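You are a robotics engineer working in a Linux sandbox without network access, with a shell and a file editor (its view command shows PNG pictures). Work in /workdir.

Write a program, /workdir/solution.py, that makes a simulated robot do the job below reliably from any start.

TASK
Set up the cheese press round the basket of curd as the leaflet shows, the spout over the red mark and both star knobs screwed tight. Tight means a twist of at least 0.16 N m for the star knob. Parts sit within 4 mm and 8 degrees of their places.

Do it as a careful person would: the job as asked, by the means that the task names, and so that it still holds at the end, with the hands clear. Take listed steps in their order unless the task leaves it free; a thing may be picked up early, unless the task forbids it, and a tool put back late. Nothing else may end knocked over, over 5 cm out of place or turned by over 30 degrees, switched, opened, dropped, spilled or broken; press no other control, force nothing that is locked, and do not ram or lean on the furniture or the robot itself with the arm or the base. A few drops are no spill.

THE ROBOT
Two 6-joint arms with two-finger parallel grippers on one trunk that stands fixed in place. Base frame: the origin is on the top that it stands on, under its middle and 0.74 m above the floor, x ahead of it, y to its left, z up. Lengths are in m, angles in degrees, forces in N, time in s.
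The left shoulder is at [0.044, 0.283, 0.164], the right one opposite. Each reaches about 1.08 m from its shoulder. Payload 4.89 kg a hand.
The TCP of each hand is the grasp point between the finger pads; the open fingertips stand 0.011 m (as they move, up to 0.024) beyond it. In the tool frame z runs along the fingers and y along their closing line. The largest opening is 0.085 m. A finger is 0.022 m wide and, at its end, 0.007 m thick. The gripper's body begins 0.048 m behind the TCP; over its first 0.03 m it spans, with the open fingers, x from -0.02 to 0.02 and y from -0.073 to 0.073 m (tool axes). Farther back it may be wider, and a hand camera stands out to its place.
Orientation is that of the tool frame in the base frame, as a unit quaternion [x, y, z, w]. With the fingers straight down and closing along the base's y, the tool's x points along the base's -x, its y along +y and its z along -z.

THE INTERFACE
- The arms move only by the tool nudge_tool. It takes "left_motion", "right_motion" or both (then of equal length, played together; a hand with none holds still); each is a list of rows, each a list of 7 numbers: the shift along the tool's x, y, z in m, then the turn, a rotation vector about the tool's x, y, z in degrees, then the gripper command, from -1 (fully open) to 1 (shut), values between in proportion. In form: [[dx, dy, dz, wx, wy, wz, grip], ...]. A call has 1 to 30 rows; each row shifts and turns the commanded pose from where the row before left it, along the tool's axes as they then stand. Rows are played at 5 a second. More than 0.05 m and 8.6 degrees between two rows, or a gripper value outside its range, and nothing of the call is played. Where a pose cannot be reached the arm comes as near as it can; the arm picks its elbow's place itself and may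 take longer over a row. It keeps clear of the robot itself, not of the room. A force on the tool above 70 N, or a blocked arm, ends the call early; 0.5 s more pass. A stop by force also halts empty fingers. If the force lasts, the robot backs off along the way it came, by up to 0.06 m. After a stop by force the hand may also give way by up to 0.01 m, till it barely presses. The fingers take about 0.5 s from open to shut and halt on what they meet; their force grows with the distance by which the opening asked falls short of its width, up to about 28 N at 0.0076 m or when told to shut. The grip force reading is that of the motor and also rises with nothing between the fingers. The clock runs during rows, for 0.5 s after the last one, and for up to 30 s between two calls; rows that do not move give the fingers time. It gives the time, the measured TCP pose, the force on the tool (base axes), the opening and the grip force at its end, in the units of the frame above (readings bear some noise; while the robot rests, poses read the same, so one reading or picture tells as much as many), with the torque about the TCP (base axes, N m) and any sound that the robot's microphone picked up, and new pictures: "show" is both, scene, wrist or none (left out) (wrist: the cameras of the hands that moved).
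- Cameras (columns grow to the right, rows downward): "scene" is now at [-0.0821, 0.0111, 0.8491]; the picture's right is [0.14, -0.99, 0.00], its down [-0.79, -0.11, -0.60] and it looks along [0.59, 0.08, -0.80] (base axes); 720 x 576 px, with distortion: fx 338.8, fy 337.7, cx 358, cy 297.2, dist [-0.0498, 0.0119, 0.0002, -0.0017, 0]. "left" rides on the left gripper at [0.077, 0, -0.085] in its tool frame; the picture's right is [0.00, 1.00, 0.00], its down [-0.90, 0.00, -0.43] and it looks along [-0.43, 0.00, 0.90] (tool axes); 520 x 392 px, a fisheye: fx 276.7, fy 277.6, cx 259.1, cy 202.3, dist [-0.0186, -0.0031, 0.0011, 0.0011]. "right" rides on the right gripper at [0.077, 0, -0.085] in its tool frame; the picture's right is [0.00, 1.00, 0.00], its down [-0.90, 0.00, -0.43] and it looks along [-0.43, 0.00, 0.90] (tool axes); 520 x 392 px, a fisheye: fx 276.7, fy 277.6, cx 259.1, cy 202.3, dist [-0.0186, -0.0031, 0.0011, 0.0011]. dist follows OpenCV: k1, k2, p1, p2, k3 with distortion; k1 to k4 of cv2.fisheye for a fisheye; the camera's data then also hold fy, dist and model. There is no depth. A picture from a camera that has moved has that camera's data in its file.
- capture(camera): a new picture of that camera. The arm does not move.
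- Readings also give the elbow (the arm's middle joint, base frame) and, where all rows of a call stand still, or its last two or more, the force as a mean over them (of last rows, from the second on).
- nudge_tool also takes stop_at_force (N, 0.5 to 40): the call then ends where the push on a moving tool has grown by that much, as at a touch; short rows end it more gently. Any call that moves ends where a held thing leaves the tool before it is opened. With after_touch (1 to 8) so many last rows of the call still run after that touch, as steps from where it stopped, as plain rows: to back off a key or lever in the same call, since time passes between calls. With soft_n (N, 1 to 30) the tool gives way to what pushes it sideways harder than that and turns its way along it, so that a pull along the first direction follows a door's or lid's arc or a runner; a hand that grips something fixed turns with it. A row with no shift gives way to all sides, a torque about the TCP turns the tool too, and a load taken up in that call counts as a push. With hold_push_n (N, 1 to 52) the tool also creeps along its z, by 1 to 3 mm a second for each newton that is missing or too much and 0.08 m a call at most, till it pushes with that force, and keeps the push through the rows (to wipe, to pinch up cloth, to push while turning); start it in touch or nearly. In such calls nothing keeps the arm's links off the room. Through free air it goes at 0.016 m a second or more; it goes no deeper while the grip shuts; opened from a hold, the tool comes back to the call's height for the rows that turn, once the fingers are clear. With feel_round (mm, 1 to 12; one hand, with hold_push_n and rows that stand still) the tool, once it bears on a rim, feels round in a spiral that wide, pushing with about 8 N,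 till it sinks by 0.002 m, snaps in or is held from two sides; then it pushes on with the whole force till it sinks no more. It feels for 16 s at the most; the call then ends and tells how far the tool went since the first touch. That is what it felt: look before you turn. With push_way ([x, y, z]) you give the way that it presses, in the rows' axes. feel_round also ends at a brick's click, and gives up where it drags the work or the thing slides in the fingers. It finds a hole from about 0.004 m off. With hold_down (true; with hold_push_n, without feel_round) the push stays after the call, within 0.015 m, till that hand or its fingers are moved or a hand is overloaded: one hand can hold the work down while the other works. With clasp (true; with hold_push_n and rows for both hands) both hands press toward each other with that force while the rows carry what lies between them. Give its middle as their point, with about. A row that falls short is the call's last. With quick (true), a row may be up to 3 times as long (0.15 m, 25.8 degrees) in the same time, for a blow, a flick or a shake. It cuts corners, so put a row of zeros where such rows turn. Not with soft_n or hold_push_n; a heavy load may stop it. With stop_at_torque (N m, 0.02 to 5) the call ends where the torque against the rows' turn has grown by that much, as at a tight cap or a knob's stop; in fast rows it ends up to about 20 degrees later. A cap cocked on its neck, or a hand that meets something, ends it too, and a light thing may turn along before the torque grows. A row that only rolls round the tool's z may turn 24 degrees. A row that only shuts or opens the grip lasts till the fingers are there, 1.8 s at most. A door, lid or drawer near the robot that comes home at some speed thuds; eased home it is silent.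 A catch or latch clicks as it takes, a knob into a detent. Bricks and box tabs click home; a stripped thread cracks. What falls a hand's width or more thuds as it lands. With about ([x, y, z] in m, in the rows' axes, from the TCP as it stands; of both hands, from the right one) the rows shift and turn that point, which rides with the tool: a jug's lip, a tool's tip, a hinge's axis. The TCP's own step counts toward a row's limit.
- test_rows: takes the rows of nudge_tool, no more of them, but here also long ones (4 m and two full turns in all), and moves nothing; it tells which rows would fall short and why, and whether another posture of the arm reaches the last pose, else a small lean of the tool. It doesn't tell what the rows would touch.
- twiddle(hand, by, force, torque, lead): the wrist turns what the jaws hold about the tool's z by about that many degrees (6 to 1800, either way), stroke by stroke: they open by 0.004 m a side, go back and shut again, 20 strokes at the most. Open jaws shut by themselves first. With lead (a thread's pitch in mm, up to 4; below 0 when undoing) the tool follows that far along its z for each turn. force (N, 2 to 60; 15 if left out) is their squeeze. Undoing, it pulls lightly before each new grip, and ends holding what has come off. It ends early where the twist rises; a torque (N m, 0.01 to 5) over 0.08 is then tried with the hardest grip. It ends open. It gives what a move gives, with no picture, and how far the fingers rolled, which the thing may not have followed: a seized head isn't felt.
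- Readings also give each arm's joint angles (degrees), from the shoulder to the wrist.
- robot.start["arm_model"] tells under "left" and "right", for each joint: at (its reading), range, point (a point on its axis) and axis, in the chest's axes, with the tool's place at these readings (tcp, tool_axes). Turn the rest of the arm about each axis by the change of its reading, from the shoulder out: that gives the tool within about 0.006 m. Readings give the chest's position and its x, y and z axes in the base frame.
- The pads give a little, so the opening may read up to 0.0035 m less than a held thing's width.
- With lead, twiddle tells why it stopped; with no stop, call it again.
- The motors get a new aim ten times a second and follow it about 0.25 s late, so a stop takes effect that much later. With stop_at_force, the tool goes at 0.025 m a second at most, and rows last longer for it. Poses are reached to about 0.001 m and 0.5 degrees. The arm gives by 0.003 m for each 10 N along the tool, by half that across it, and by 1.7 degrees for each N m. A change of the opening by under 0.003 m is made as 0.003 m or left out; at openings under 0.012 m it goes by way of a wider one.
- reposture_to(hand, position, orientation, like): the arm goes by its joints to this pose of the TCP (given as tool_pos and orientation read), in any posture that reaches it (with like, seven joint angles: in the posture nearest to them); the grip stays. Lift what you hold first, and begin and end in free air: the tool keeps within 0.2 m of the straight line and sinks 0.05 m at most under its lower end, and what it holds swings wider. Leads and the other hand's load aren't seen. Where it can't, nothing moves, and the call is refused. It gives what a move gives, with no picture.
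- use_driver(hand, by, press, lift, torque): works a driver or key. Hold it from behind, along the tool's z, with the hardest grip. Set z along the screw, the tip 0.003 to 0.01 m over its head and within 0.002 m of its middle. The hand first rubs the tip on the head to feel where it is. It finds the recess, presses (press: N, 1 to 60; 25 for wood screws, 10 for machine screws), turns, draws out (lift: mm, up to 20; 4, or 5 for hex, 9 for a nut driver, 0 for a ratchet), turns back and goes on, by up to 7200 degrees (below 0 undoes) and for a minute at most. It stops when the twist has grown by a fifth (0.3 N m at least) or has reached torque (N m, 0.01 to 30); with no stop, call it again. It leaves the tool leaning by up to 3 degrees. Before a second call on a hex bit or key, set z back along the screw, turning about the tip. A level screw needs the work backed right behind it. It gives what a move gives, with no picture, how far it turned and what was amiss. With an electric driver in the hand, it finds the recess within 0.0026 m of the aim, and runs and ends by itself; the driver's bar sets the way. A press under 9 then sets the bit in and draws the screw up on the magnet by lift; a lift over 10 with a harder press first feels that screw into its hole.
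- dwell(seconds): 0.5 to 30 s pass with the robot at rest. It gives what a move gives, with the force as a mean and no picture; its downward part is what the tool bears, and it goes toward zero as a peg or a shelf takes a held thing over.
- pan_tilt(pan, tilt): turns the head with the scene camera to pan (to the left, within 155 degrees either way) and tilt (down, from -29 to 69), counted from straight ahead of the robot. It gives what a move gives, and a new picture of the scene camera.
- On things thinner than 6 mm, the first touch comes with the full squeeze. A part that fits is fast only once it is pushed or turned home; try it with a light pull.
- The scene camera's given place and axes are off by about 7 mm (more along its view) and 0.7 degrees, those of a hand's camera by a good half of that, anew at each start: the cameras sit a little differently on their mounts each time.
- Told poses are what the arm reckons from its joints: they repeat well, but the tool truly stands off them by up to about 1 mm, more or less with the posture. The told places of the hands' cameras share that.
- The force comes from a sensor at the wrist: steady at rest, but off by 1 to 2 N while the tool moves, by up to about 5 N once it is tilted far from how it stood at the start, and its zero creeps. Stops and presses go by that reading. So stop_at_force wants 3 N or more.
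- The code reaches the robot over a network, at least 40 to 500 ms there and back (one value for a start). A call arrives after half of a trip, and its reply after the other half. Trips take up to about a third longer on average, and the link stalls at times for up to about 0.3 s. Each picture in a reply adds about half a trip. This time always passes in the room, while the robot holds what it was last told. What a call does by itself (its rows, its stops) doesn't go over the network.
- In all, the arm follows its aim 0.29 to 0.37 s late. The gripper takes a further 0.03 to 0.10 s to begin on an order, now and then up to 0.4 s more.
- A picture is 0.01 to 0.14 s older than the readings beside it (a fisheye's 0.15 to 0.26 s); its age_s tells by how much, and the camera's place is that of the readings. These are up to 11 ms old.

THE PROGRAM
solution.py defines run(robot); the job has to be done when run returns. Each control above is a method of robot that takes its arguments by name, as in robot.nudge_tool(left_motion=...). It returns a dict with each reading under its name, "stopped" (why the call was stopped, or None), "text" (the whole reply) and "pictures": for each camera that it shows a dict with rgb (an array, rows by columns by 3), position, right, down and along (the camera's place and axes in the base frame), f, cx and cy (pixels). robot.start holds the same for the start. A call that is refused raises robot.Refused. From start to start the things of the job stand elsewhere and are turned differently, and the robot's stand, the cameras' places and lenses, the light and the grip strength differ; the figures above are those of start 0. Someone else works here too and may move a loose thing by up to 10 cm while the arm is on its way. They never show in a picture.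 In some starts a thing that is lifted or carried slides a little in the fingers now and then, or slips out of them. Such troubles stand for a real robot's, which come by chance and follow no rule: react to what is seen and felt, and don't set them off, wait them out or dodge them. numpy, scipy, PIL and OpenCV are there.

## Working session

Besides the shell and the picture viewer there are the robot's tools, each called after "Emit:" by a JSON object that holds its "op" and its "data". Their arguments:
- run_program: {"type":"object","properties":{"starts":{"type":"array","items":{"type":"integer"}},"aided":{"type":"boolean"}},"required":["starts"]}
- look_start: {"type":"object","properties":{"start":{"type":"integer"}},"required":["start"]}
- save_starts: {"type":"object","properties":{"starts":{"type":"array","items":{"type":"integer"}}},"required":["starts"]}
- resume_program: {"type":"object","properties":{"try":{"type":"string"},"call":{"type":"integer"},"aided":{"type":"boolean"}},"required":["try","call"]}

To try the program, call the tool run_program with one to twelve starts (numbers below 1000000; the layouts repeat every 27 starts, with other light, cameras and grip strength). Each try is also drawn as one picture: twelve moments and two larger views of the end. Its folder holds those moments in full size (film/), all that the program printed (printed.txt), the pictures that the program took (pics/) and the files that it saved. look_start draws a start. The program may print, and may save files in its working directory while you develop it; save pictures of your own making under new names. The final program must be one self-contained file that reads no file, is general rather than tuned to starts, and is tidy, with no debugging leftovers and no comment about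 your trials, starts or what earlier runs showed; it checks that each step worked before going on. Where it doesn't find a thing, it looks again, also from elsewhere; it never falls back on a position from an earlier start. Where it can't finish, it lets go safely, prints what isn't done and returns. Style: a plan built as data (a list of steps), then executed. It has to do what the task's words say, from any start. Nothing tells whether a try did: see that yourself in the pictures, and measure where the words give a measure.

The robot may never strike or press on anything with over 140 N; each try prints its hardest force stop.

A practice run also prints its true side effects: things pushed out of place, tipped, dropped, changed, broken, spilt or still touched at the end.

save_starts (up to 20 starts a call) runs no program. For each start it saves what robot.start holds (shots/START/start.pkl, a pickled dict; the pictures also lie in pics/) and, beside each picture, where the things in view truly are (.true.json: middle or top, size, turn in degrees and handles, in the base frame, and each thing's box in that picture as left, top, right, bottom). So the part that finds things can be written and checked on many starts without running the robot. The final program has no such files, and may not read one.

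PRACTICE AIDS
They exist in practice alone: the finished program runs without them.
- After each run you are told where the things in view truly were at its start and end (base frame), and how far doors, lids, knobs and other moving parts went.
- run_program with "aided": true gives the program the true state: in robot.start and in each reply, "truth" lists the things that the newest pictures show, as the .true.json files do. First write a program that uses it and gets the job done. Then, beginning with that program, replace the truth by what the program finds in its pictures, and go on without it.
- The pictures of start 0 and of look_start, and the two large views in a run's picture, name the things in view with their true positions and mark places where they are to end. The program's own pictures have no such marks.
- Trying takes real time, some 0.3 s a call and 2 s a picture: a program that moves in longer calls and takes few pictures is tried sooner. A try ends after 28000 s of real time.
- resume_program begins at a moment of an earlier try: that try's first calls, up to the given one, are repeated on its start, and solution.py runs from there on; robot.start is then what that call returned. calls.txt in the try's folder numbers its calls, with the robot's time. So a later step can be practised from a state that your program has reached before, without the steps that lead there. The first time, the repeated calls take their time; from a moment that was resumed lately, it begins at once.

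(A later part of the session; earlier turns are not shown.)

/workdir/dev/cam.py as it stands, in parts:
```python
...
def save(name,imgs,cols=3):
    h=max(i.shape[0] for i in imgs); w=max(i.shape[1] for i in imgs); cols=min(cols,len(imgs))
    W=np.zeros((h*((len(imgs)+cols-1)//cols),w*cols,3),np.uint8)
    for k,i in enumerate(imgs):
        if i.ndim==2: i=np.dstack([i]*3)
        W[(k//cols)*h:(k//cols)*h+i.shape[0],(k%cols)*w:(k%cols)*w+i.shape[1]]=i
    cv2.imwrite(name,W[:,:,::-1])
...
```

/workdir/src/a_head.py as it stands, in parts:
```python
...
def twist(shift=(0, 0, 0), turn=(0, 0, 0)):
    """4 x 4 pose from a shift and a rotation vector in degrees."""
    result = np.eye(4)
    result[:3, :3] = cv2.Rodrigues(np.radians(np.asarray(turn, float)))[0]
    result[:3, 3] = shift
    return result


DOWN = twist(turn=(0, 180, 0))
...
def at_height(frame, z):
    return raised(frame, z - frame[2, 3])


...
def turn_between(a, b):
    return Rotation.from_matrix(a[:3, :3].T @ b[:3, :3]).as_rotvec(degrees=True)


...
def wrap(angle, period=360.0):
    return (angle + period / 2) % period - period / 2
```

```bash
cd /workdir; cat dev/cam.py; cat dev/lib0.py; cat dev/meas.py; cat dev/show.py
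```

```text
import numpy as np, cv2, pickle, json
from scipy.spatial.transform import Rotation as Rot
def axes(p): 
    M=np.array([p['right'],p['down'],p['along']],float).T
    u,_,v=np.linalg.svd(M); return u@v
def proj(p,X):
    Xc=(np.atleast_2d(X)-p['position'])@axes(p)
    d=p['dist']
    if p['model']=='fisheye':
        r=np.hypot(Xc[:,0],Xc[:,1])+1e-12; th=np.arctan2(r,Xc[:,2]); t2=th*th
        td=th*(1+t2*(d[0]+t2*(d[1]+t2*(d[2]+t2*d[3]))))
        x=Xc[:,0]*td/r; y=Xc[:,1]*td/r
    else:
        a=Xc[:,0]/Xc[:,2]; b=Xc[:,1]/Xc[:,2]; r2=a*a+b*b; k=1+r2*(d[0]+r2*(d[1]+r2*d[4]))
        x=a*k+2*d[2]*a*b+d[3]*(r2+2*a*a); y=b*k+d[2]*(r2+2*b*b)+2*d[3]*a*b
    return np.c_[p['f']*x+p['cx'],p['fy']*y+p['cy']]
def ray(p,uv):
    K=np.array([[p['f'],0,p['cx']],[0,p['fy'],p['cy']],[0,0,1.]]); uv=np.array(uv,float).reshape(-1,1,2)
    n=(cv2.fisheye.undistortPoints(uv,K,np.array(p['dist'],float)) if p['model']=='fisheye' else cv2.undistortPoints(uv,K,np.array(p['dist'],float))).reshape(-1,2)
    return np.c_[n,np.ones(len(n))]@axes(p).T
def onplane(p,uv,z):
    d=ray(p,uv); return p['position']+d*((z-p['position'][2])/d[:,2])[:,None]
def draw(p,curves,s=2,img=None,col=(255,0,255)):
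    if img is None: img=cv2.resize(p['rgb'],None,fx=s,fy=s,interpolation=cv2.INTER_CUBIC)
    for c in curves:
        q=((proj(p,c)+.5)*s-.5)
        cv2.polylines(img,[np.round(np.clip(q,-5000,5000)*16).astype(np.int32)],False,col,1,cv2.LINE_AA,4)
    return img
def poly(P,n=20):
    P=np.array(P,float); return np.vstack([np.linspace(P[i],P[i+1],n) for i in range(len(P)-1)])
def circ(c,r,z,n=60):
    a=np.linspace(0,2*np.pi,n); return np.c_[c[0]+r*np.cos(a),c[1]+r*np.sin(a),np.full(n,z)]
def place(P,c,yaw):
    return Rot.from_euler('z',yaw,degrees=True).apply(P)+[c[0],c[1],0]
def save(name,imgs,cols=3):
    h=max(i.shape[0] for i in imgs); w=max(i.shape[1] for i in imgs); cols=min(cols,len(imgs))
    W=np.zeros((h*((len(imgs)+cols-1)//cols),w*cols,3),np.uint8)
    for k,i in enumerate(imgs):
        if i.ndim==2: i=np.dstack([i]*3)
        W[(k//cols)*h:(k//cols)*h+i.shape[0],(k%cols)*w:(k%cols)*w+i.shape[1]]=i
    cv2.imwrite(name,W[:,:,::-1])
def truth(s):
    T={}
    for c in ['scene','left','right']:
        for t in json.load(open(f'/workdir/shots/{s}/pics/000_{c}.true.json'))['things']:
            T[(t['name'],tuple(t['centre']))]=t
    return list(T.values())
def start(s): return pickle.load(open(f'/workdir/shots/{s}/start.pkl','rb'))
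import numpy as np, pickle, cv2
from scipy.spatial.transform import Rotation as Rot

def down(yaw, pitch=0.0):
    """tool down; yaw 0: closing along base y, camera on the robot's side. pitch>0 tilts fingers toward camera side"""
    return Rot.from_euler('z', yaw, degrees=True) * Rot.from_quat([0,1,0,0]) * Rot.from_euler('y', pitch, degrees=True)

class Arm:
    def __init__(s, robot, hand, st):
        s.robot, s.hand, s.st = robot, hand, st
        s.grip = -1.0
    @property
    def pos(s): return np.array(s.st['r'][s.hand+'_tool_pos'])
    @property
    def rot(s): return Rot.from_quat(s.st['r'][s.hand+'_orientation'])
    def rows(s, p, R=None, step=0.04, astep=8.0, grip=None):
        p0, R0 = s.pos, s.rot
        R = R0 if R is None else R
        rv = (R0.inv()*R).as_rotvec()
        n = max(1, int(np.ceil(max(np.linalg.norm(p-p0)/step, np.degrees(np.linalg.norm(rv))/astep))))
        out=[]
        for i in range(n):
            Ri = R0*Rot.from_rotvec(rv*i/n)
            out.append(list(map(float, Ri.inv().apply((p-p0)/n)))+list(map(float,np.degrees(rv/n)))+[s.grip if grip is None else grip])
        return out
    def call(s, rows, **kw):
        r = s.robot.nudge_tool(**{s.hand+'_motion':rows}, **kw)
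        s.st['r']=r
        return r
    def go(s, p, R=None, step=0.04, astep=8.0, **kw):
        rows = s.rows(np.array(p,float), R, step, astep)
        while rows:
            r = s.call(rows[:30], **kw); rows=rows[30:]
            if r['stopped']: print('STOP', r['stopped']); break
        return r
    def snap(s):
        return s.robot.capture(camera=s.hand)
    def info(s,tag):
        r=s.st['r']; h=s.hand
        print(f"{tag:14s} t={r['time']} p={r[h+'_tool_pos']} F={r[h+'_wrist_force']} M={r[h+'_moment']} gap={r[h+'_finger_gap']} gf={r[h+'_grip_force']} stop={r['stopped']}", [l for l in r['text'].split('\n') if not any(l.startswith(k) for k in ('left_','right_','chest','head','time','left joints','right joints'))])
    def jaw(s,gap,n=1):
        s.grip=float(np.clip(1-2*gap/0.085,-1,1)); return s.call([[0,0,0,0,0,0,s.grip]]*n)
    def touch(s,d,step=0.002,f=4,**kw):
        n=int(np.ceil(d/step))
        while n>0:
            r=s.call([[0,0,step,0,0,0,s.grip]]*min(n,30),stop_at_force=f,**kw); n-=30
            if r['stopped']: break
        return r
    def rest(s):
        s.st['r']=s.robot.dwell(seconds=0.5)
def U(a): return np.array([np.cos(np.radians(a)),np.sin(np.radians(a))])
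from cam import *
from scipy.optimize import least_squares
from scipy.ndimage import map_coordinates
def logimg(p):
    if 'log' not in p: p['log']=np.log(cv2.GaussianBlur(p['rgb'].astype(np.float32),(0,0),.6)+40)
    return p['log']
def search(p,X,T,w):
    uv=proj(p,X); t=proj(p,X+T*1e-4)-uv; t/=np.linalg.norm(t,axis=1)[:,None]; n=np.c_[t[:,1],-t[:,0]]
    s=np.arange(-w-1,w+1.01,.25)
    prof=0
    for a in (-1,0,1):
        q=(uv[:,None]+n[:,None]*s[None,:,None]+a*t[:,None]).astype(np.float32)
        prof=prof+cv2.remap(p['rgb'].astype(np.float32),q[...,0],q[...,1],cv2.INTER_CUBIC)/3
    g=prof[:,4:]-prof[:,:-4]; s=s[2:-2]
    gm=g.mean(2,keepdims=True); g=np.sqrt(gm[...,0]**2+4*((g-gm)**2).mean(2))
    k=np.clip((g*np.exp(-.5*(s/w)**2)).argmax(1),1,len(s)-2); i=np.arange(len(k))
    a,b,c=g[i,k-1],g[i,k],g[i,k+1]
    off=s[k]+.25*np.clip(.5*(a-c)/np.minimum(a-2*b+c,-1e-6),-1,1)
    ok=(b>5)&(uv[:,0]>8)&(uv[:,0]<512)&(uv[:,1]>8)&(uv[:,1]<384)&~((uv[:,1]>238)&(abs(uv[:,0]-258)>90))&(uv[:,1]<360)
    return uv+n*off[:,None],n,ok
def ring(r,z,c=(0,0),n=60,a0=0,a1=360):
    a=np.radians(np.linspace(a0,a1,n,endpoint=False)); return np.c_[c[0]+r*np.cos(a),c[1]+r*np.sin(a),np.full(n,z)],np.c_[-np.sin(a),np.cos(a),0*a]
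def line(a,b,n=20):
    a,b=np.array(a,float),np.array(b,float); return np.linspace(a,b,n),np.tile((b-a)/np.linalg.norm(b-a),(n,1))
def rect(a,b,z,m,c=(0,0),n=25):
    x,y=c
    return [line((x-a+m,y+s*b,z),(x+a-m,y+s*b,z),n) for s in(-1,1)]+[line((x+s*a,y-b+m,z),(x+s*a,y+b-m,z),n) for s in(-1,1)]
def fit(ps,model,x0,ws=(3,2,1.5,1.5),fixed=()):
    names=[k for k in x0 if k not in fixed]; x=np.array([x0[k] for k in names],float)
    def pts(x,p):
        d=dict(x0); d.update(zip(names,x)); R=Rot.from_euler('z',d.get('yaw',0),degrees=True); o=np.array([d['x'],d['y'],0])
        d['eye']=R.inv().apply(p['position']-o)
        c=model(d); return R.apply(np.vstack([a for a,b in c]))+o,R.apply(np.vstack([b for a,b in c]))
    for w in ws:
        M=[search(p,*pts(x,p),w) for p in ps]
        f=lambda x:np.concatenate([((proj(p,pts(x,p)[0])-m[0])*m[1]).sum(1)[m[2]] for p,m in zip(ps,M)])
        r=least_squares(f,x,loss='cauchy',f_scale=.4,x_scale=[1 if k=='yaw' else 1e-3 for k in names]); x=r.x
    d=dict(x0); d.update(zip(names,x))
    print({k:round(float(v)*(1 if k=='yaw' else 1000),2) for k,v in d.items()},'n',len(r.fun),'med %.2f'%np.median(abs(r.fun)))
    return d
def sil(c,r,z0,z1,eye,n=25):
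    d=eye[:2]-c; D=np.linalg.norm(d); a=np.arctan2(d[1],d[0]); b=np.arccos(min(1,r/D))
    return [line((*(c+r*np.array([np.cos(a+s*b),np.sin(a+s*b)])),z0),(*(c+r*np.array([np.cos(a+s*b),np.sin(a+s*b)])),z1),n) for s in(-1,1)]
if __name__=='__main__':
    P=pickle.load(open('P19.pkl','rb')); S=lambda *i:[P[k] for k in i]
    B=dict(x=.482,y=.092,yaw=103)
    print('top'); d=fit(P[:10],lambda d:rect(d['a'],d['b'],d['z'],.012),dict(B,a=.12,b=.078,z=.031))
    print('recess'); fit(P[:10],lambda d:[ring(d['r'],d['z'])],dict(x=.482,y=.092,r=.063,z=.031))
    print('mark'); fit(P[:10],lambda d:rect(d['a'],d['b'],d['z'],.002,(0,d['c']),8),dict(d,a=.018,b=.007,c=-.071),fixed=('x','y','yaw'))
    print('rods'); e=fit(P[:10],lambda d:sum([sil(np.array([s*d['s'],0]),d['r'],.05,.185,d['eye']) for s in(-1,1)],[]),dict(B,s=.1,r=.005))
    print('rodtops'); fit(P[:10],lambda d:[ring(d['r'],d['z'],(s*d['s'],0),20) for s in (-1,1)],dict(e,r=.004,z=.191),ws=(1.5,1,1))
    print('block'); fit(S(10,11,12,13,14,15,16),lambda d:[ring(d['r'],d['z']),ring(d['ri'],d['z'])],dict(x=.528,y=.345,r=.02,ri=.011,z=.066))
    print('disc'); fit(S(10,11,12,13,14,15),lambda d:[ring(d['r'],d['z'])],dict(x=.627,y=.353,r=.04,z=.03))
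    print('peg'); fit(S(11,13,14,15),lambda d:sil(np.zeros(2),d['r'],.035,.058,d['eye']),dict(x=.627,y=.353,r=.01))
    print('bar'); fit(S(10,13,17,19,20,21),lambda d:rect(d['a'],d['b'],d['z'],.008),dict(x=.532,y=.475,yaw=5,a=.118,b=.02,z=.044))
    print('barholes'); fit(S(10,13,17,18,19,20,21),lambda d:[ring(d['r'],d['z'],(s*d['s'],0),20) for s in(-1,1)],dict(x=.532,y=.475,yaw=5,s=.1,r=.006,z=.044))
    def star(d):
        a=np.linspace(0,2*np.pi,73); r=d['r']+d['e']*np.cos(6*a)+d['e2']*np.cos(12*a); X=np.c_[r*np.cos(a),r*np.sin(a),np.full(73,d['z'])]; T=np.gradient(X,axis=0); return [(X,T/np.linalg.norm(T,axis=1)[:,None])]
    print('knob'); fit(S(10,12,16,17,18),star,dict(x=.44,y=.377,yaw=95,r=.0182,e=.0018,e2=0,z=.04))
    print('collar'); fit(S(26,32,33,35,36,37),lambda d:[ring(d['r'],d['z']),ring(d['ri'],d['z'])],dict(x=.443,y=-.149,r=.013,ri=.0056,z=.034))
    print('basket'); fit(S(23,26,32,33,34,35),lambda d:[ring(d['r'],d['z']),ring(d['ri'],d['z'])],dict(x=.472,y=-.268,r=.045,ri=.042,z=.106))
    print('basket side'); fit(S(23,26,27,36,37),lambda d:sil(np.zeros(2),d['r'],.025,.05,d['eye']),dict(x=.472,y=-.268,r=.045),fixed='xy')
    print('curd'); fit(S(23,26,32,33,34,35),lambda d:[ring(d['r'],d['z'])],dict(x=.472,y=-.268,r=.042,z=.07),ws=(8,5,3,2),fixed='xy')
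    print('pan'); fit(P[22:29],lambda d:[ring(d['r'],d['z'])],dict(x=.62,y=-.2425,r=.0615,z=.038),ws=(6,3,2))
    print('pan'); fit(S(30,31,33,34),lambda d:[ring(d['r'],d['z'])],dict(x=.612,y=-.179-.0155,r=.0615,z=.038),ws=(8,6,3,2))
    print('pan'); fit(P[22:29],lambda d:[ring(d['r'],d['z'])],dict(x=.621,y=-.2575,r=.0615,z=.038),ws=(6,3,2))
import sys
from cam import *
o=pickle.load(open(f'/workdir/runs/{sys.argv[1]}/out.pkl','rb'))
idx=eval(sys.argv[2]) if len(sys.argv)>2 else range(len(o))
im=[]
for i in idx:
    r=o[i]; a=r['pictures'][r['hand']]['rgb'].copy(); cv2.putText(a,f"{i} {r['tag']}",(60,30),0,.8,(255,0,255),2); im.append(cv2.resize(a,None,fx=.75,fy=.75,interpolation=cv2.INTER_AREA))
save('/workdir/m.png',im,5)
```

```bash
cd /workdir; cat dev/e5.py | head -120; ls runs/009_start19 runs/006_start19; cat shots/19/pics/000_scene.true.json | head -c 3500
```

```text
def run(robot):
    st={'r':robot.start}
    a=Arm(robot,'right',st)
    a.go((.56,-.16,.2),down(0)); a.go((.56,-.16,.07))
    out=[]
    def rel(dp,dr=(0,0,0),n=1,**k):
        row=[*map(float,np.array(dp)/n),*map(float,np.array(dr)/n),-1]
        a.call([row]*n,**k)
    def shot(tag):
        r=a.snap(); r['read']=st['r']; r['tag']=tag; r['hand']=a.hand; out.append(r)
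    rel((0,0,0),n=3); shot('0')
    for i in range(5): rel((.0003,0,0)); shot('+x')
    for i in range(5): rel((-.0003,0,0)); shot('-x')
    for i in range(4): rel((0,.0003,0)); shot('+y')
    for i in range(4): rel((0,-.0003,0)); shot('-y')
    for d in [(0,0,-.03),(0,0,-.03),(.03,0,0),(-.03,0,0),(0,.03,0),(0,-.03,0),(0,0,-.1)]:
        n=3; rel(d,n=n); rel(-np.array(d),n=n); shot('back %s'%(d,)); rel((0,0,0)); shot('  still')
    for d in (72,-72):
        rel((0,0,0),(0,0,d),n=3); rel((0,0,0),(0,0,-d),n=3); shot('turn'); rel((0,0,0)); shot('  still')
    pickle.dump(out,open('out.pkl','wb'))
runs/006_start19:
calls.txt
film
film.png
out.pkl
pics
printed.txt
solution.py

runs/009_start19:
calls.txt
film
film.png
out.pkl
pics
printed.txt
solution.py
{"time_s": 0.0, "things": [{"name": "cheese press base", "centre": [0.482, 0.092, 0.096], "size": [0.24, 0.156, 0.191], "yaw": 103.0, "tilt": 0, "foot_top_z": [0.0, 0.191], "box": [318, 279, 393, 341]}, {"name": "whey pan", "centre": [0.62, -0.242, 0.027], "size": [0.123, 0.154, 0.022], "yaw": -176.0, "tilt": 0, "foot_top_z": [0.016, 0.038], "box": [428, 276, 472, 306]}, {"name": "curd basket", "centre": [0.472, -0.268, 0.061], "size": [0.09, 0.09, 0.09], "yaw": 94.0, "tilt": 0, "foot_top_z": [0.016, 0.106], "box": [447, 301, 483, 339]}, {"name": "pressing disc", "centre": [0.627, 0.353, 0.039], "size": [0.08, 0.08, 0.046], "yaw": 95.0, "tilt": 0, "foot_top_z": [0.016, 0.062], "box": [279, 268, 301, 287]}, {"name": "pressing block", "centre": [0.528, 0.345, 0.041], "size": [0.04, 0.04, 0.05], "yaw": 95.0, "tilt": 0, "foot_top_z": [0.016, 0.066], "box": [277, 287, 291, 304]}, {"name": "cross bar", "centre": [0.532, 0.475, 0.034], "size": [0.236, 0.04, 0.02], "yaw": -175.0, "tilt": 0, "foot_top_z": [0.024, 0.044], "box": [235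, 267, 262, 322]}, {"name": "thrust collar", "centre": [0.513, -0.144, 0.025], "size": [0.026, 0.025, 0.018], "yaw": 94.0, "tilt": 0, "foot_top_z": [0.016, 0.034], "box": [419, 309, 428, 317]}, {"name": "thrust collar", "centre": [0.443, -0.149, 0.025], "size": [0.026, 0.025, 0.018], "yaw": 94.0, "tilt": 0, "foot_top_z": [0.016, 0.034], "box": [422, 326, 431, 335]}, {"name": "star knob", "centre": [0.446, 0.308, 0.028], "size": [0.04, 0.035, 0.024], "yaw": 95.0, "tilt": 0, "foot_top_z": [0.016, 0.04], "box": [283, 310, 296, 323]}, {"name": "star knob", "centre": [0.44, 0.377, 0.028], "size": [0.04, 0.035, 0.024], "yaw": 95.0, "tilt": 0, "foot_top_z": [0.016, 0.04], "box": [262, 310, 275, 323]}, {"name": "cheese press left board", "centre": [0.548, -0.217, 0.014], "size": [0.255, 0.3, 0.028], "yaw": 94.0, "tilt": 0, "foot_top_z": [0.0, 0.028], "box": [404, 275, 489, 349]}, {"name": "cheese press right board", "centre": [0.538, 0.401, 0.012], "size": [0.255, 0.3, 0.024], "yaw": 95.0, "tilt": 0, "foot_top_z": [0.0, 0.024], "box": [226, 266, 311, 334]}, {"name": "cheese press leaflet", "centre": [0.227, 0.067, 0.133], "size": [0.42, 0.193, 0.265], "yaw": 91.0, "tilt": 0, "foot_top_z": [0.0, 0.265], "box": [251, 356, 447, 430]}]}
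```

View /workdir/start0/pics/000_scene.png

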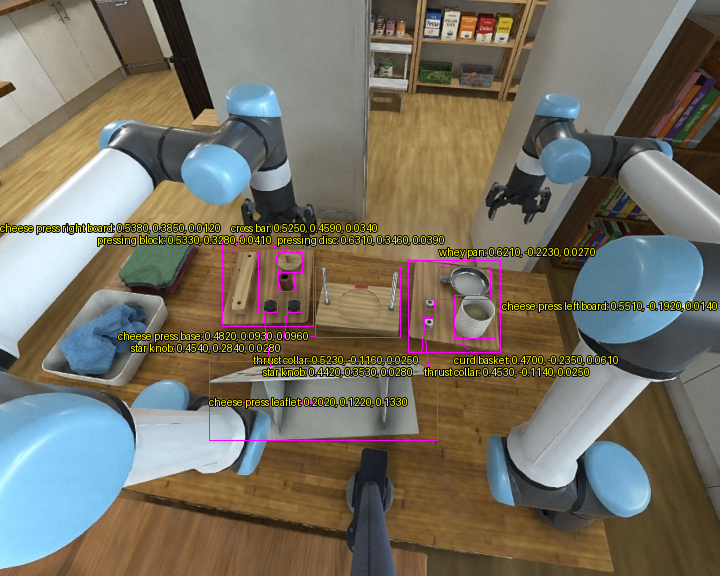

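```bash
cd /workdir/dev; python -c "
from cam import *
P=pickle.load(open('P19.pkl','rb'))
print(P[0].keys())
for i in (0,3,10,13,17,23,26,33,36): print(i,P[i]['position'].round(3))
save('/workdir/m.png',[P[i]['rgb'] for i in (0,3,10,13,17,23,26,33,36)],3)
"; cat e2.py; cat e3.py | head -80; cat e4.py
```

```text
dict_keys(['position', 'right', 'down', 'along', 'f', 'cx', 'cy', 'fy', 'dist', 'model', 'age_s', 'rgb'])
0 [0.405 0.092 0.353]
3 [0.405 0.092 0.353]
10 [0.452 0.345 0.204]
13 [0.55  0.353 0.202]
17 [0.414 0.45  0.172]
23 [ 0.607 -0.316  0.279]
26 [ 0.607 -0.167  0.28 ]
33 [ 0.544 -0.293  0.264]
36 [ 0.368 -0.149  0.167]
def run(robot):
    st={'r':robot.start}
    L=Arm(robot,'left',st); Rr=Arm(robot,'right',st)
    out=[]
    def shot(a,tag):
        r=a.snap(); r['read']=st['r']; r['tag']=tag; r['hand']=a.hand; out.append(r)
    T={t['name']:np.array(t['centre']) for t in robot.start['truth']}
    b=T['cheese press base']
    for dp,R in [((0,0,.27),down(0)),((0,0,.27),down(80)),((0,0,.27),down(150)),((0,0,.27),down(0)),((0,0,.27),down(-80)),((0,0,.27),down(-150)),((0,0,.27),down(-60)),((0.0,.1,.25),down(0,25)),((0,-.08,.25),down(0,25)),((0.02,0,.22),down(0,25))]:
        L.go(np.r_[b[:2],0]+dp,R); shot(L,'base')
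    for n,h in [('pressing block',.06),('pressing disc',.06),('star knob',.04),('cross bar',.08)]:
        p=T[n]
        L.go(np.r_[L.pos[:2],.25],down(0)); L.go(np.r_[p[:2],.25])
        for R in [down(0),down(-70),down(0,12)]:
            L.go(p+[0,0,h+.02],R); shot(L,n)
    L.go(np.r_[L.pos[:2],.3],down(0)); L.go((.45,.25,.3))
    p=T['whey pan']
    Rr.go(np.r_[p[:2],.25])
    for dp,R in [((0,0,.17),down(0)),((0,0,.17),down(80)),((0,0,.17),down(150)),((0,0,.17),down(0)),((0,0,.17),down(-80)),((0,0,.17),down(-150)),((0,0,.17),down(0)),((0.02,0,.07),down(0,25)),((0.0,0.02,.07),down(-90,0)),((0.0,0.06,.06),down(-90,-25))]:
        Rr.go(p+dp,R); shot(Rr,'pan')
    Rr.go(np.r_[Rr.pos[:2],.2],down(0))
    p=T['curd basket']
    for dp,R in [((0,0,.12),down(0)),((0,0,.12),down(180-20)),((0.07,0,.12),down(180-20)),((0,0,.12),down(0,25))]:
        Rr.go(p+dp,R); shot(Rr,'basket')
    p=T['thrust collar']
    Rr.go(np.r_[p[:2],.2],down(0))
    for dp,R in [((0,0,.06),down(0)),((0,0,.03),down(0))]:
        Rr.go(p+dp,R); shot(Rr,'collar')
    Rr.go(np.r_[Rr.pos[:2],.3],down(0))
    Rr.go((.47,-.02,.32),down(90,-50)); shot(Rr,'other')
    L.go((.45,.25,.3),down(90)); shot(Rr,'other')
    Rr.go((.5,-.12,.2),down(90,-35)); shot(Rr,'rods')
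    pickle.dump(out,open('out.pkl','wb'))
def run(robot):
    st={'r':robot.start}
    L=Arm(robot,'left',st); Rr=Arm(robot,'right',st)
    out=[]
    def shot(a,tag):
        r=a.snap(); r['read']=st['r']; r['tag']=tag; r['hand']=a.hand; out.append(r); pickle.dump(out,open('out.pkl','wb')); return r
    def tr(r,n): return [(t['centre'],t['yaw'],t['tilt'],t['foot_top_z']) for t in r['truth'] if n in t['name']]
    def at(a,xy,z,R=None,**k): return a.go(np.r_[xy,z],R,**k)
    b=np.array([.4825,.0924]); by=103.43; sp=by-90
    a=Rr
    at(a,(.61,-.14),.2,down(0)); at(a,(.66,-.13),.06)
    for g in (0.085,0.04,0.02,0):
        at(a,(.54,-.2) if g>.05 else (.66,-.13),.06,down(0)); a.jaw(g); a.touch(.045,.002,3); a.info('touch %.3f'%g); a.rest(); a.info('rest'); at(a,a.pos[:2],.06) 
        if g>.05: at(a,a.pos[:2],.15); at(a,(.66,-.13),.15)
    at(a,a.pos[:2],.2); a.jaw(.022); at(a,(.62,-.24),.2); at(a,(.62,-.24),.09); a.rest(); a.rest();a.rest(); r=shot(a,'pan'); print(tr(r,'pan'))
    c,y,_,_=tr(r,'pan')[0]; s=y-90; c=np.array(c[:2])-.0155*U(s)
    g=c-.0605*U(s)
    at(a,g,.09,down(s-90)); at(a,g,.07); a.touch(.021,.002,4); a.info('pan down'); a.jaw(0); a.info('grip'); shot(a,'pan grip')
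    at(a,g,.1,step=.02); a.rest(); a.info('lifted'); print(tr(shot(a,'pan lifted'),'pan'))
    at(a,g,.27); at(a,b-.0605*U(sp),.27,down(sp-90)); print(tr(shot(a,'pan above'),'pan')); at(a,b-.0605*U(sp),.075,step=.02); a.info('pre'); print(tr(shot(a,'pan pre'),'pan'))
    a.touch(.03); a.info('pan set'); a.rest(); a.info('rest'); a.jaw(.02); at(a,a.pos[:2],.27); print(tr(shot(a,'pan done'),'pan'))
    c=np.array([.4723,-.2676]); g=c-.0437*U(94)
    a.jaw(.03); at(a,g,.27,down(4)); at(a,g,.14); a.touch(.034,.003); a.info('basket down'); a.jaw(0); a.info('grip'); shot(a,'basket grip')
    at(a,g,.14,step=.02); a.rest(); a.info('lifted'); print(tr(shot(a,'basket lifted'),'basket'))
    at(a,g,.31); g=b-.0437*U(sp); at(a,g,.31,down(sp-90)); shot(a,'basket above'); at(a,g,.14,step=.02); a.info('pre'); print(tr(shot(a,'basket pre'),'basket'))
    a.touch(.04); a.info('basket set'); a.rest(); a.info('rest'); a.jaw(.025); at(a,a.pos[:2],.27); print(tr(shot(a,'basket done'),'basket'))
    at(a,(.5,-.2),.3,down(0))
    a=L
    for n,c,top,grab,gap,pre in [('disc',(.628,.3536),.062,.018,.04,.175),('block',(.5286,.3453),.066,.018,.06,.19)]:
        a.jaw(gap); at(a,c,.27,down(0)); at(a,c,top+.035); shot(a,n+' hover'); a.touch(.035+grab-.0235,.003); a.info(n+' down'); a.jaw(0); a.info('grip'); shot(a,n+' grip')
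        at(a,c,.11,step=.02); a.rest(); a.info('lifted'); print(tr(shot(a,n+' lifted'),n))
        at(a,c,.27); at(a,b,.27); shot(a,n+' above'); at(a,b,pre,step=.02); a.info('pre'); print(tr(shot(a,n+' pre'),n))
        a.touch(.07); a.info(n+' set'); a.rest(); a.info('rest'); a.jaw(gap-.008); at(a,a.pos[:2],.25); print(tr(shot(a,n+' done'),n))
    n='bar'; c=(.5323,.4757); top=.044
    a.jaw(.065); at(a,c,.27,down(4.9)); at(a,c,top+.035); shot(a,n+' hover'); a.touch(.035+.017-.0235,.003); a.info(n+' down'); a.jaw(0); a.info('grip'); shot(a,n+' grip')
    at(a,c,.11,step=.02); a.rest(); a.info('lifted'); print(tr(shot(a,n+' lifted'),n))
    at(a,c,.26); at(a,b,.26,down(by)); shot(a,n+' above'); at(a,b,.225,step=.02); a.info('pre'); print(tr(shot(a,n+' pre'),n))
    a.touch(.07); a.info(n+' set'); a.rest(); a.info('rest'); print(tr(shot(a,n+' set'),n))
def run(robot):
    st={'r':robot.start}
    a=Arm(robot,'left',st)
    cp=a.pos.copy(); cR=a.rot
    def rel(dp,dr=(0,0,0),n=1,**k):
        nonlocal cp,cR
        row=[*map(float,np.array(dp)/n),*map(float,np.array(dr)/n),-1]
        for i in range(n):
            cp=cp+cR.apply(row[:3]); cR=cR*Rot.from_rotvec(row[3:6],degrees=True)
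        r=a.call([row]*n,**k)
        print(np.round(dp,4),dr,'err mm',np.round((a.pos-cp)*1000,1),'deg',np.round((cR.inv()*a.rot).as_rotvec(degrees=True),2),r['time'])
    for i in range(3): rel((0,0,0))
    rel((0,-.15,.05),n=5); rel((0,0,0)); rel((0,0,0),n=5)
    for i in range(4): rel((.0003,0,0))
    for i in range(4): rel((-.0003,0,0))
    for i in range(4): rel((0,.0003,0))
    for i in range(4): rel((0,-.0003,0))
    for i in range(3): rel((0,0,0),(0,0,.2))
    for i in range(3): rel((0,0,0),(0,0,-.2))
    for i in range(3): rel((0,0,0),(.2,0,0))
    for i in range(3): rel((0,0,0),(-.2,0,0))
    for i in range(3): rel((0,0,.01),n=5)
    for i in range(3): rel((0,0,-.01),n=5,stop_at_force=5)
    rel((0,0,0),(0,0,90),n=4);rel((0,0,0),(0,0,-90),n=4)
    for i in range(3): rel((.05,.05,0),n=2); rel((-.05,-.05,0),n=2)
    print(robot.test_rows(left_motion=[[0,0,.1,0,0,0,-1],[-1,0,0,0,0,0,-1]]))
    import inspect; print([m for m in dir(robot) if m[0]!='_'])
```

View /workdir/m.png

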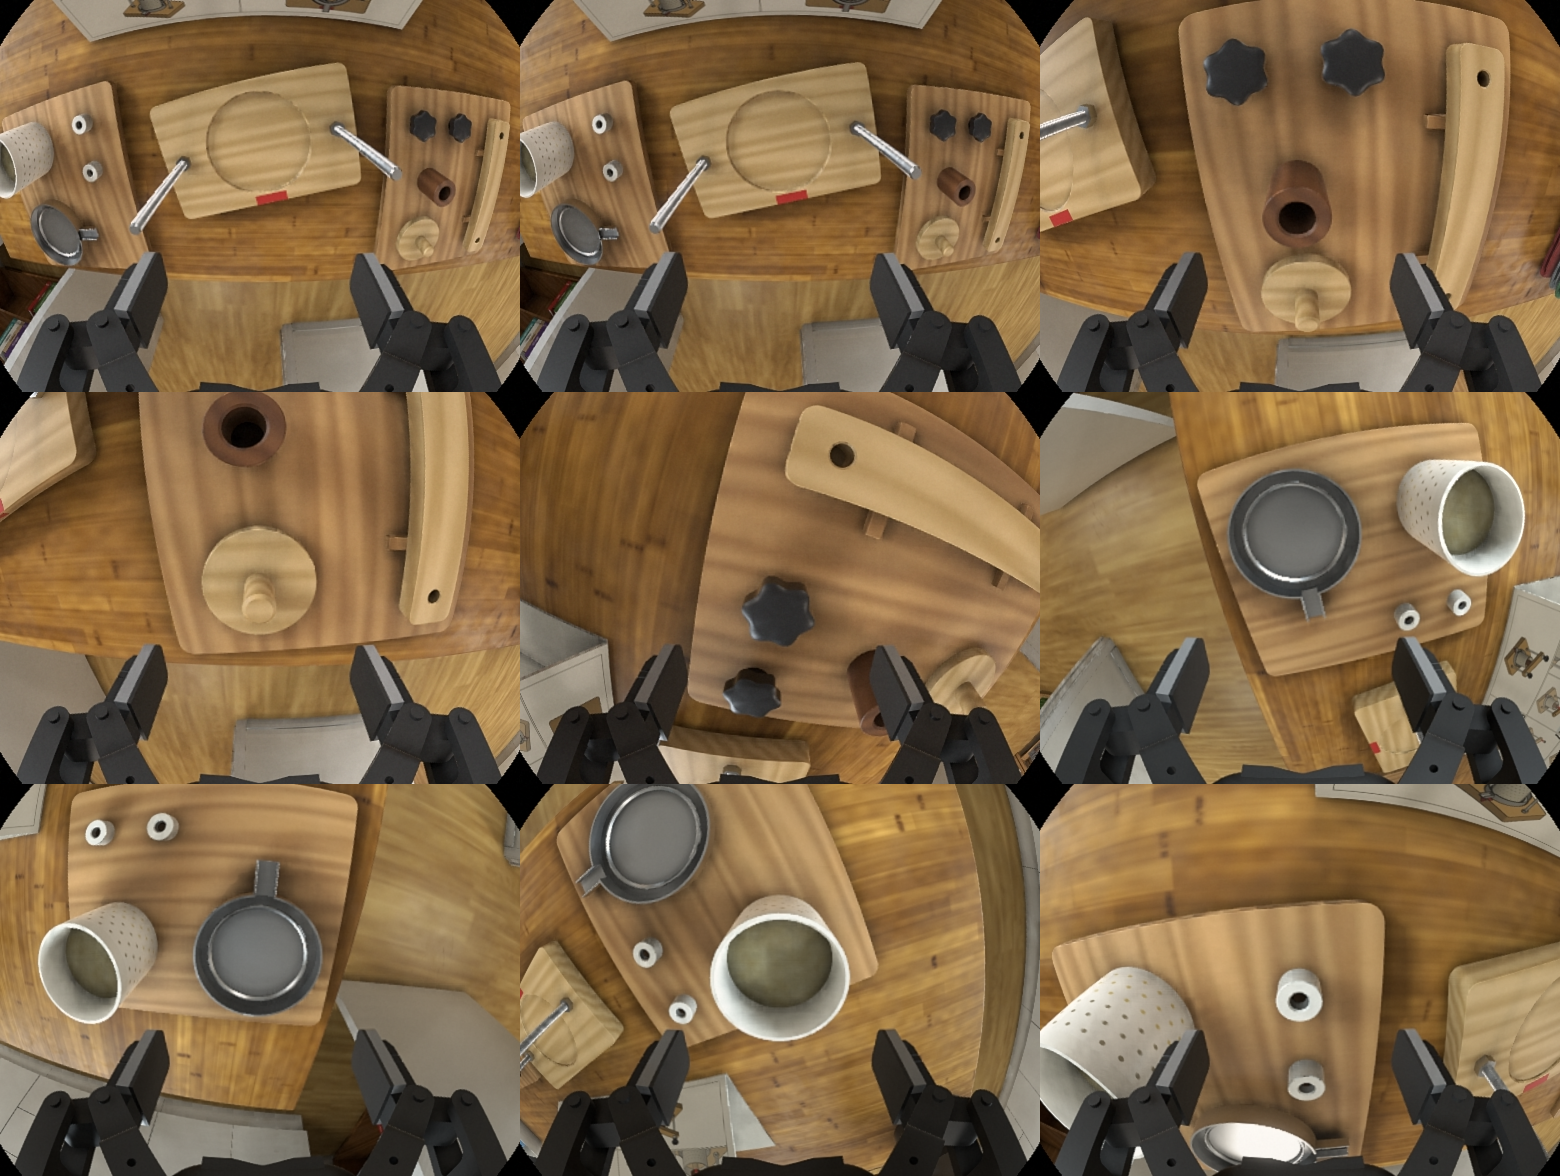

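```bash
cd /workdir; cat > dev/lib1.py <<'EOF'
import pickle
def tool(x,y,z,yaw): return pose(x,y,z,yaw)@DOWN
class Arm:
    def __init__(s, robot, hand, st):
        s.robot,s.hand,s.st=robot,hand,st
        s.aim=s.pose; g=st['r'][hand+'_finger_gap']; s.grip=1.0 if st['r'][hand+'_grip_force']>5 else float(np.clip(1-2*g/.085,-1,1))
    @property
    def pose(s):
        T=np.eye(4); T[:3,:3]=Rotation.from_quat(s.st['r'][s.hand+'_orientation']).as_matrix(); T[:3,3]=s.st['r'][s.hand+'_tool_pos']; return T
    def rows(s,goal,step=.04,astep=8.):
        rv=turn_between(s.aim,goal); d=goal[:3,3]-s.aim[:3,3]
        n=max(1,int(np.ceil(max(np.linalg.norm(d)/step,np.linalg.norm(rv)/astep)-1e-6)))
        return [[*map(float,(s.aim@twist(turn=rv*i/n))[:3,:3].T@d/n),*map(float,rv/n),s.grip] for i in range(n)]
    def call(s,rows,**kw):
        s.st['r']=s.robot.nudge_tool(**{s.hand+'_motion':rows},**kw); return s.st['r']
    def go(s,goal,step=.04,astep=8.,**kw):
        rows=s.rows(goal,step,astep)
        while rows:
            r=s.call(rows[:30],**kw); rows=rows[30:]
            if r['stopped']: s.aim=s.pose; return False
        s.aim=goal; return True
    def z(s,z,**kw): return s.go(at_height(s.aim,z),**kw)
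    def touch(s,z,f=4,step=.002): return s.z(z,step=step,stop_at_force=f)
    def jaw(s,gap):
        s.grip=float(np.clip(1-2*gap/0.085,-1,1)); return s.call([[0,0,0,0,0,0,s.grip]])
    def still(s,n,**kw):
        r=s.call([[0,0,0,0,0,0,s.grip]]*n,**kw); s.aim=s.pose; return r
    def rest(s,t=.5): s.st['r']=s.robot.dwell(seconds=t)
    def info(s,tag):
        r=s.st['r']; h=s.hand
        print(f"{tag:14s} t={r['time']} p={r[h+'_tool_pos']} F={r[h+'_wrist_force']} M={r[h+'_moment']} gap={r[h+'_finger_gap']} gf={r[h+'_grip_force']} stop={r['stopped']}", [l for l in r['text'].split('\n') if not any(l.startswith(k) for k in ('left_','right_','chest','head','time','left joints','right joints'))], {k:v for k,v in r.items() if not k.startswith(('left_','right_','chest','head','time','text','pictures','truth','stopped','arm_model'))})
def U(a): return np.array([np.cos(np.radians(a)),np.sin(np.radians(a))])
OUT=[]
def shot(a,tag):
    r=a.robot.capture(camera=a.hand); r['read']=a.st['r']; r['tag']=tag; r['hand']=a.hand; OUT.append(r); pickle.dump(OUT,open('out.pkl','wb')); return r
def tr(r,n): return [(t['centre'],t['yaw'],t['tilt'],t['foot_top_z']) for t in r['truth'] if n in t['name']]
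B=np.array([.4825,.0924]); BY=103.43; SP=BY-90
EOF
cat > dev/e6.py <<'EOF'
def run(robot):
    st={'r':robot.start}
    L=Arm(robot,'left',st); R=Arm(robot,'right',st)
    def settle(a,n,c,z,yaw,off=lambda c,y:(c,None)):
        c=np.array(c)
        for k in range(3):
            g,yy=off(c,None) if k==0 and False else (None,None)
            a.go(tool(*c,z,yaw)); a.rest(2); t=tr(shot(a,n+' hover'),n); print(t)
            t=min(t,key=lambda t:np.hypot(*(t[0][:2]-c)))
            if np.hypot(*(t[0][:2]-c))<.002: return c,t[1]
            a.z(z+.05); c=np.array(t[0][:2]); a.go(tool(*c,z+.05,yaw))
    a=R
    a.go(tool(.62,-.24,.2,0)); a.jaw(.022); a.z(.09); a.rest(2); c,y,_,_=tr(shot(a,'pan'),'pan')[0]; s=y-90; c=np.array(c[:2])-.0155*U(s)
    g=c-.0605*U(s)
    a.go(tool(*g,.09,wrap(s-90))); a.rest(2); print(tr(shot(a,'pan'),'pan')); a.z(.07); a.touch(.052); a.jaw(0); a.info('grip')
    a.z(.1,step=.02); a.z(.27); a.go(tool(*(B-.0605*U(SP)),.27,SP-90)); a.z(.075,step=.02); a.touch(.045); a.info('pan set'); a.jaw(.02); a.z(.27); print(tr(shot(a,'pan done'),'pan'))
    c=np.array([.4723,-.2676]); g=c-.0437*U(94)
    a.jaw(.03); a.go(tool(*g,.27,4)); a.z(.14); a.rest(2); print(tr(shot(a,'basket'),'basket')); a.touch(.104); a.jaw(0); a.info('grip')
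    a.z(.14,step=.02); a.z(.31); a.go(tool(*(B-.0437*U(SP)),.31,SP-90)); a.z(.14,step=.02); a.touch(.1); a.info('basket set'); a.jaw(.025); a.z(.27); print(tr(shot(a,'basket done'),'basket'))
    a.go(tool(.5,-.2,.3,0))
    a=L
    for n,c,top,grab,gap,pre in [('disc',(.628,.3536),.062,.0645,.04,.175),('block',(.5286,.3453),.066,.0705,.06,.19)]:
        a.jaw(gap); a.go(tool(*c,.27,0)); c,_=settle(a,n,c,top+.035,0); a.touch(grab); a.info(n+' down'); a.jaw(0); a.info('grip'); shot(a,n+' grip')
        a.z(.11,step=.02); a.rest(); a.info('lifted'); print(tr(shot(a,n+' lifted'),n))
        a.z(.27); a.go(tool(*B,.27,0)); shot(a,n+' above'); a.z(pre,step=.02); a.info('pre'); print(tr(shot(a,n+' pre'),n))
        a.touch(pre-.07); a.info(n+' set'); a.rest(); a.info('rest'); print(tr(shot(a,n+' set'),n)); a.jaw(gap-.008); a.z(.25); print(tr(shot(a,n+' done'),n))
    n='bar'; c=(.5323,.4757); top=.044
    a.jaw(.065); a.go(tool(*c,.27,4.9)); c,y=settle(a,n,c,top+.035,4.9); a.touch(.049); a.info(n+' down'); a.jaw(0); a.info('grip'); shot(a,n+' grip')
    a.z(.11,step=.02); a.rest(); a.info('lifted'); print(tr(shot(a,n+' lifted'),n))
    a.z(.26); a.go(tool(*B,.26,BY)); shot(a,n+' above'); a.z(.225,step=.02); a.info('pre'); print(tr(shot(a,n+' pre'),n))
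EOF
cat src/a_head.py dev/lib1.py dev/e6.py > solution.py
```

```text
(no output)
```

Emit:
{"op": "run_program", "data": {"starts": [19], "aided": true}}

```text
start 19: the program ran to its end; ended at 148 s after 95 calls; force stops 0; side effects: press bar is still touched; picture: runs/010_start19/film.png
truly, at the start (base frame, m): cheese press base middle [0.482, 0.092, 0.096], turned 103.0 degrees; whey pan middle [0.62, -0.242, 0.027], turned -176.0 degrees; curd basket middle [0.472, -0.268, 0.061], turned 94.0 degrees; pressing disc middle [0.627, 0.353, 0.039], turned 95.0 degrees; pressing block middle [0.528, 0.345, 0.041], turned 95.0 degrees; cross bar middle [0.532, 0.475, 0.034], turned -175.0 degrees; thrust collar middle [0.513, -0.144, 0.025], turned 94.0 degrees; thrust collar middle [0.443, -0.149, 0.025], turned 94.0 degrees; star knob middle [0.446, 0.308, 0.028], turned 95.0 degrees; star knob middle [0.44, 0.377, 0.028], turned 95.0 degrees; cheese press left board middle [0.548, -0.217, 0.014], turned 94.0 degrees; cheese press right board middle [0.538, 0.401, 0.012], turned 95.0 degrees; cheese press leaflet middle [0.227, 0.067, 0.133], turned 91.0 degrees
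truly, at the end (base frame, m): cheese press base middle [0.482, 0.092, 0.096], turned 103.0 degrees; whey pan middle [0.496, 0.096, 0.038], turned 104.0 degrees; curd basket middle [0.481, 0.093, 0.076], turned 12.0 degrees; pressing disc middle [0.482, 0.092, 0.104], turned 95.0 degrees; pressing block middle [0.482, 0.092, 0.118], turned 96.0 degrees; cross bar middle [0.483, 0.092, 0.21], turned -77.0 degrees; thrust collar middle [0.513, -0.144, 0.025], turned 94.0 degrees; thrust collar middle [0.443, -0.149, 0.025], turned 94.0 degrees; star knob middle [0.446, 0.308, 0.028], turned 95.0 degrees; star knob middle [0.44, 0.377, 0.028], turned 95.0 degrees; cheese press leaflet middle [0.237, 0.071, 0.133], turned 89.0 degrees; cheese press left board middle [0.548, -0.217, 0.014], turned 94.0 degrees; cheese press right board middle [0.538, 0.401, 0.012], turned 95.0 degrees
.081, 0.127])]
[([0.482, 0.092, 0.104], 95.0, 0, [0.081, 0.127])]
[([0.528, 0.345, 0.041], 95.0, 0, [0.016, 0.066])]
block down     t=104.8 p=[0.5279, 0.3456, 0.0703] F=[0.1, -0.3, 0.8] M=[0.05, 0.02, 0.0] gap=0.0608 gf=0.1 stop=None [] {"left joints allow a turn about the tool's z of": [160.0, -180.0]}
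grip           t=106.0 p=[0.5279, 0.3455, 0.0703] F=[0.1, -0.5, 0.6] M=[0.08, 0.03, 0.01] gap=0.0396 gf=22.9 stop=None [] {"left joints allow a turn about the tool's z of": [160.0, -180.0]}
lifted         t=108.4 p=[0.5282, 0.3457, 0.1101] F=[-0.1, -0.7, -0.3] M=[0.1, -0.01, -0.02] gap=0.0396 gf=22.8 stop=None [] {}
[([0.528, 0.345, 0.081], 96.0, 0, [0.056, 0.106])]
pre            t=114.2 p=[0.4826, 0.0931, 0.19] F=[0.1, -0.6, 0.0] M=[0.1, 0.01, -0.01] gap=0.0396 gf=22.3 stop=None [] {"left joints allow a turn about the tool's z of": [190.0, -150.0]}
[([0.482, 0.093, 0.161], 96.0, 0, [0.135, 0.186])]
block set      t=120.0 p=[0.4824, 0.0926, 0.1471] F=[-0.2, -0.2, 1.1] M=[0.06, -0.04, -0.01] gap=0.0396 gf=22.7 stop=stopped in row 24 (left hand): the force on the tool changed by as much as was asked; the commanded pose now lies on the row's line, as far along as the tool got ["stopped in row 24 (left hand): the force on the tool changed by as much as was asked; the commanded pose now lies on the row's line, as far along as the tool got"] {"left joints allow a turn about the tool's z of": [190.0, -150.0]}
rest           t=121.1 p=[0.4824, 0.0926, 0.1471] F=[-0.2, -0.4, 0.4] M=[0.07, -0.04, 0.0] gap=0.0396 gf=22.5 stop=None [] {}
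[([0.482, 0.092, 0.118], 96.0, 0, [0.093, 0.143])]
[([0.482, 0.092, 0.118], 96.0, 0, [0.093, 0.143])]
[([0.532, 0.475, 0.034], -175.0, 0, [0.024, 0.044])]
bar down       t=136.4 p=[0.532, 0.476, 0.0487] F=[0.2, -0.3, -0.2] M=[0.06, 0.03, 0.01] gap=0.0648 gf=0.0 stop=None [] {"left joints allow a turn about the tool's z of": [150.0, -190.0]}
grip           t=138.1 p=[0.532, 0.4759, 0.0489] F=[0.2, 0.1, 0.1] M=[-0.02, 0.0, -0.01] gap=0.04 gf=22.7 stop=None [] {"left joints allow a turn about the tool's z of": [150.0, -190.0]}
lifted         t=141.0 p=[0.5316, 0.4756, 0.1099] F=[-0.2, -0.4, -1.6] M=[0.07, -0.02, -0.04] gap=0.04 gf=22.7 stop=None [] {}
[([0.531, 0.475, 0.095], -175.0, 0, [0.085, 0.105])]
pre            t=147.5 p=[0.4829, 0.093, 0.2246] F=[-0.2, -0.6, -1.5] M=[0.1, -0.02, 0.0] gap=0.04 gf=22.9 stop=None [] {"left joints allow a turn about the tool's z of": [300.0, -40.0]}
[([0.483, 0.092, 0.21], -77.0, 1, [0.199, 0.221])]
```

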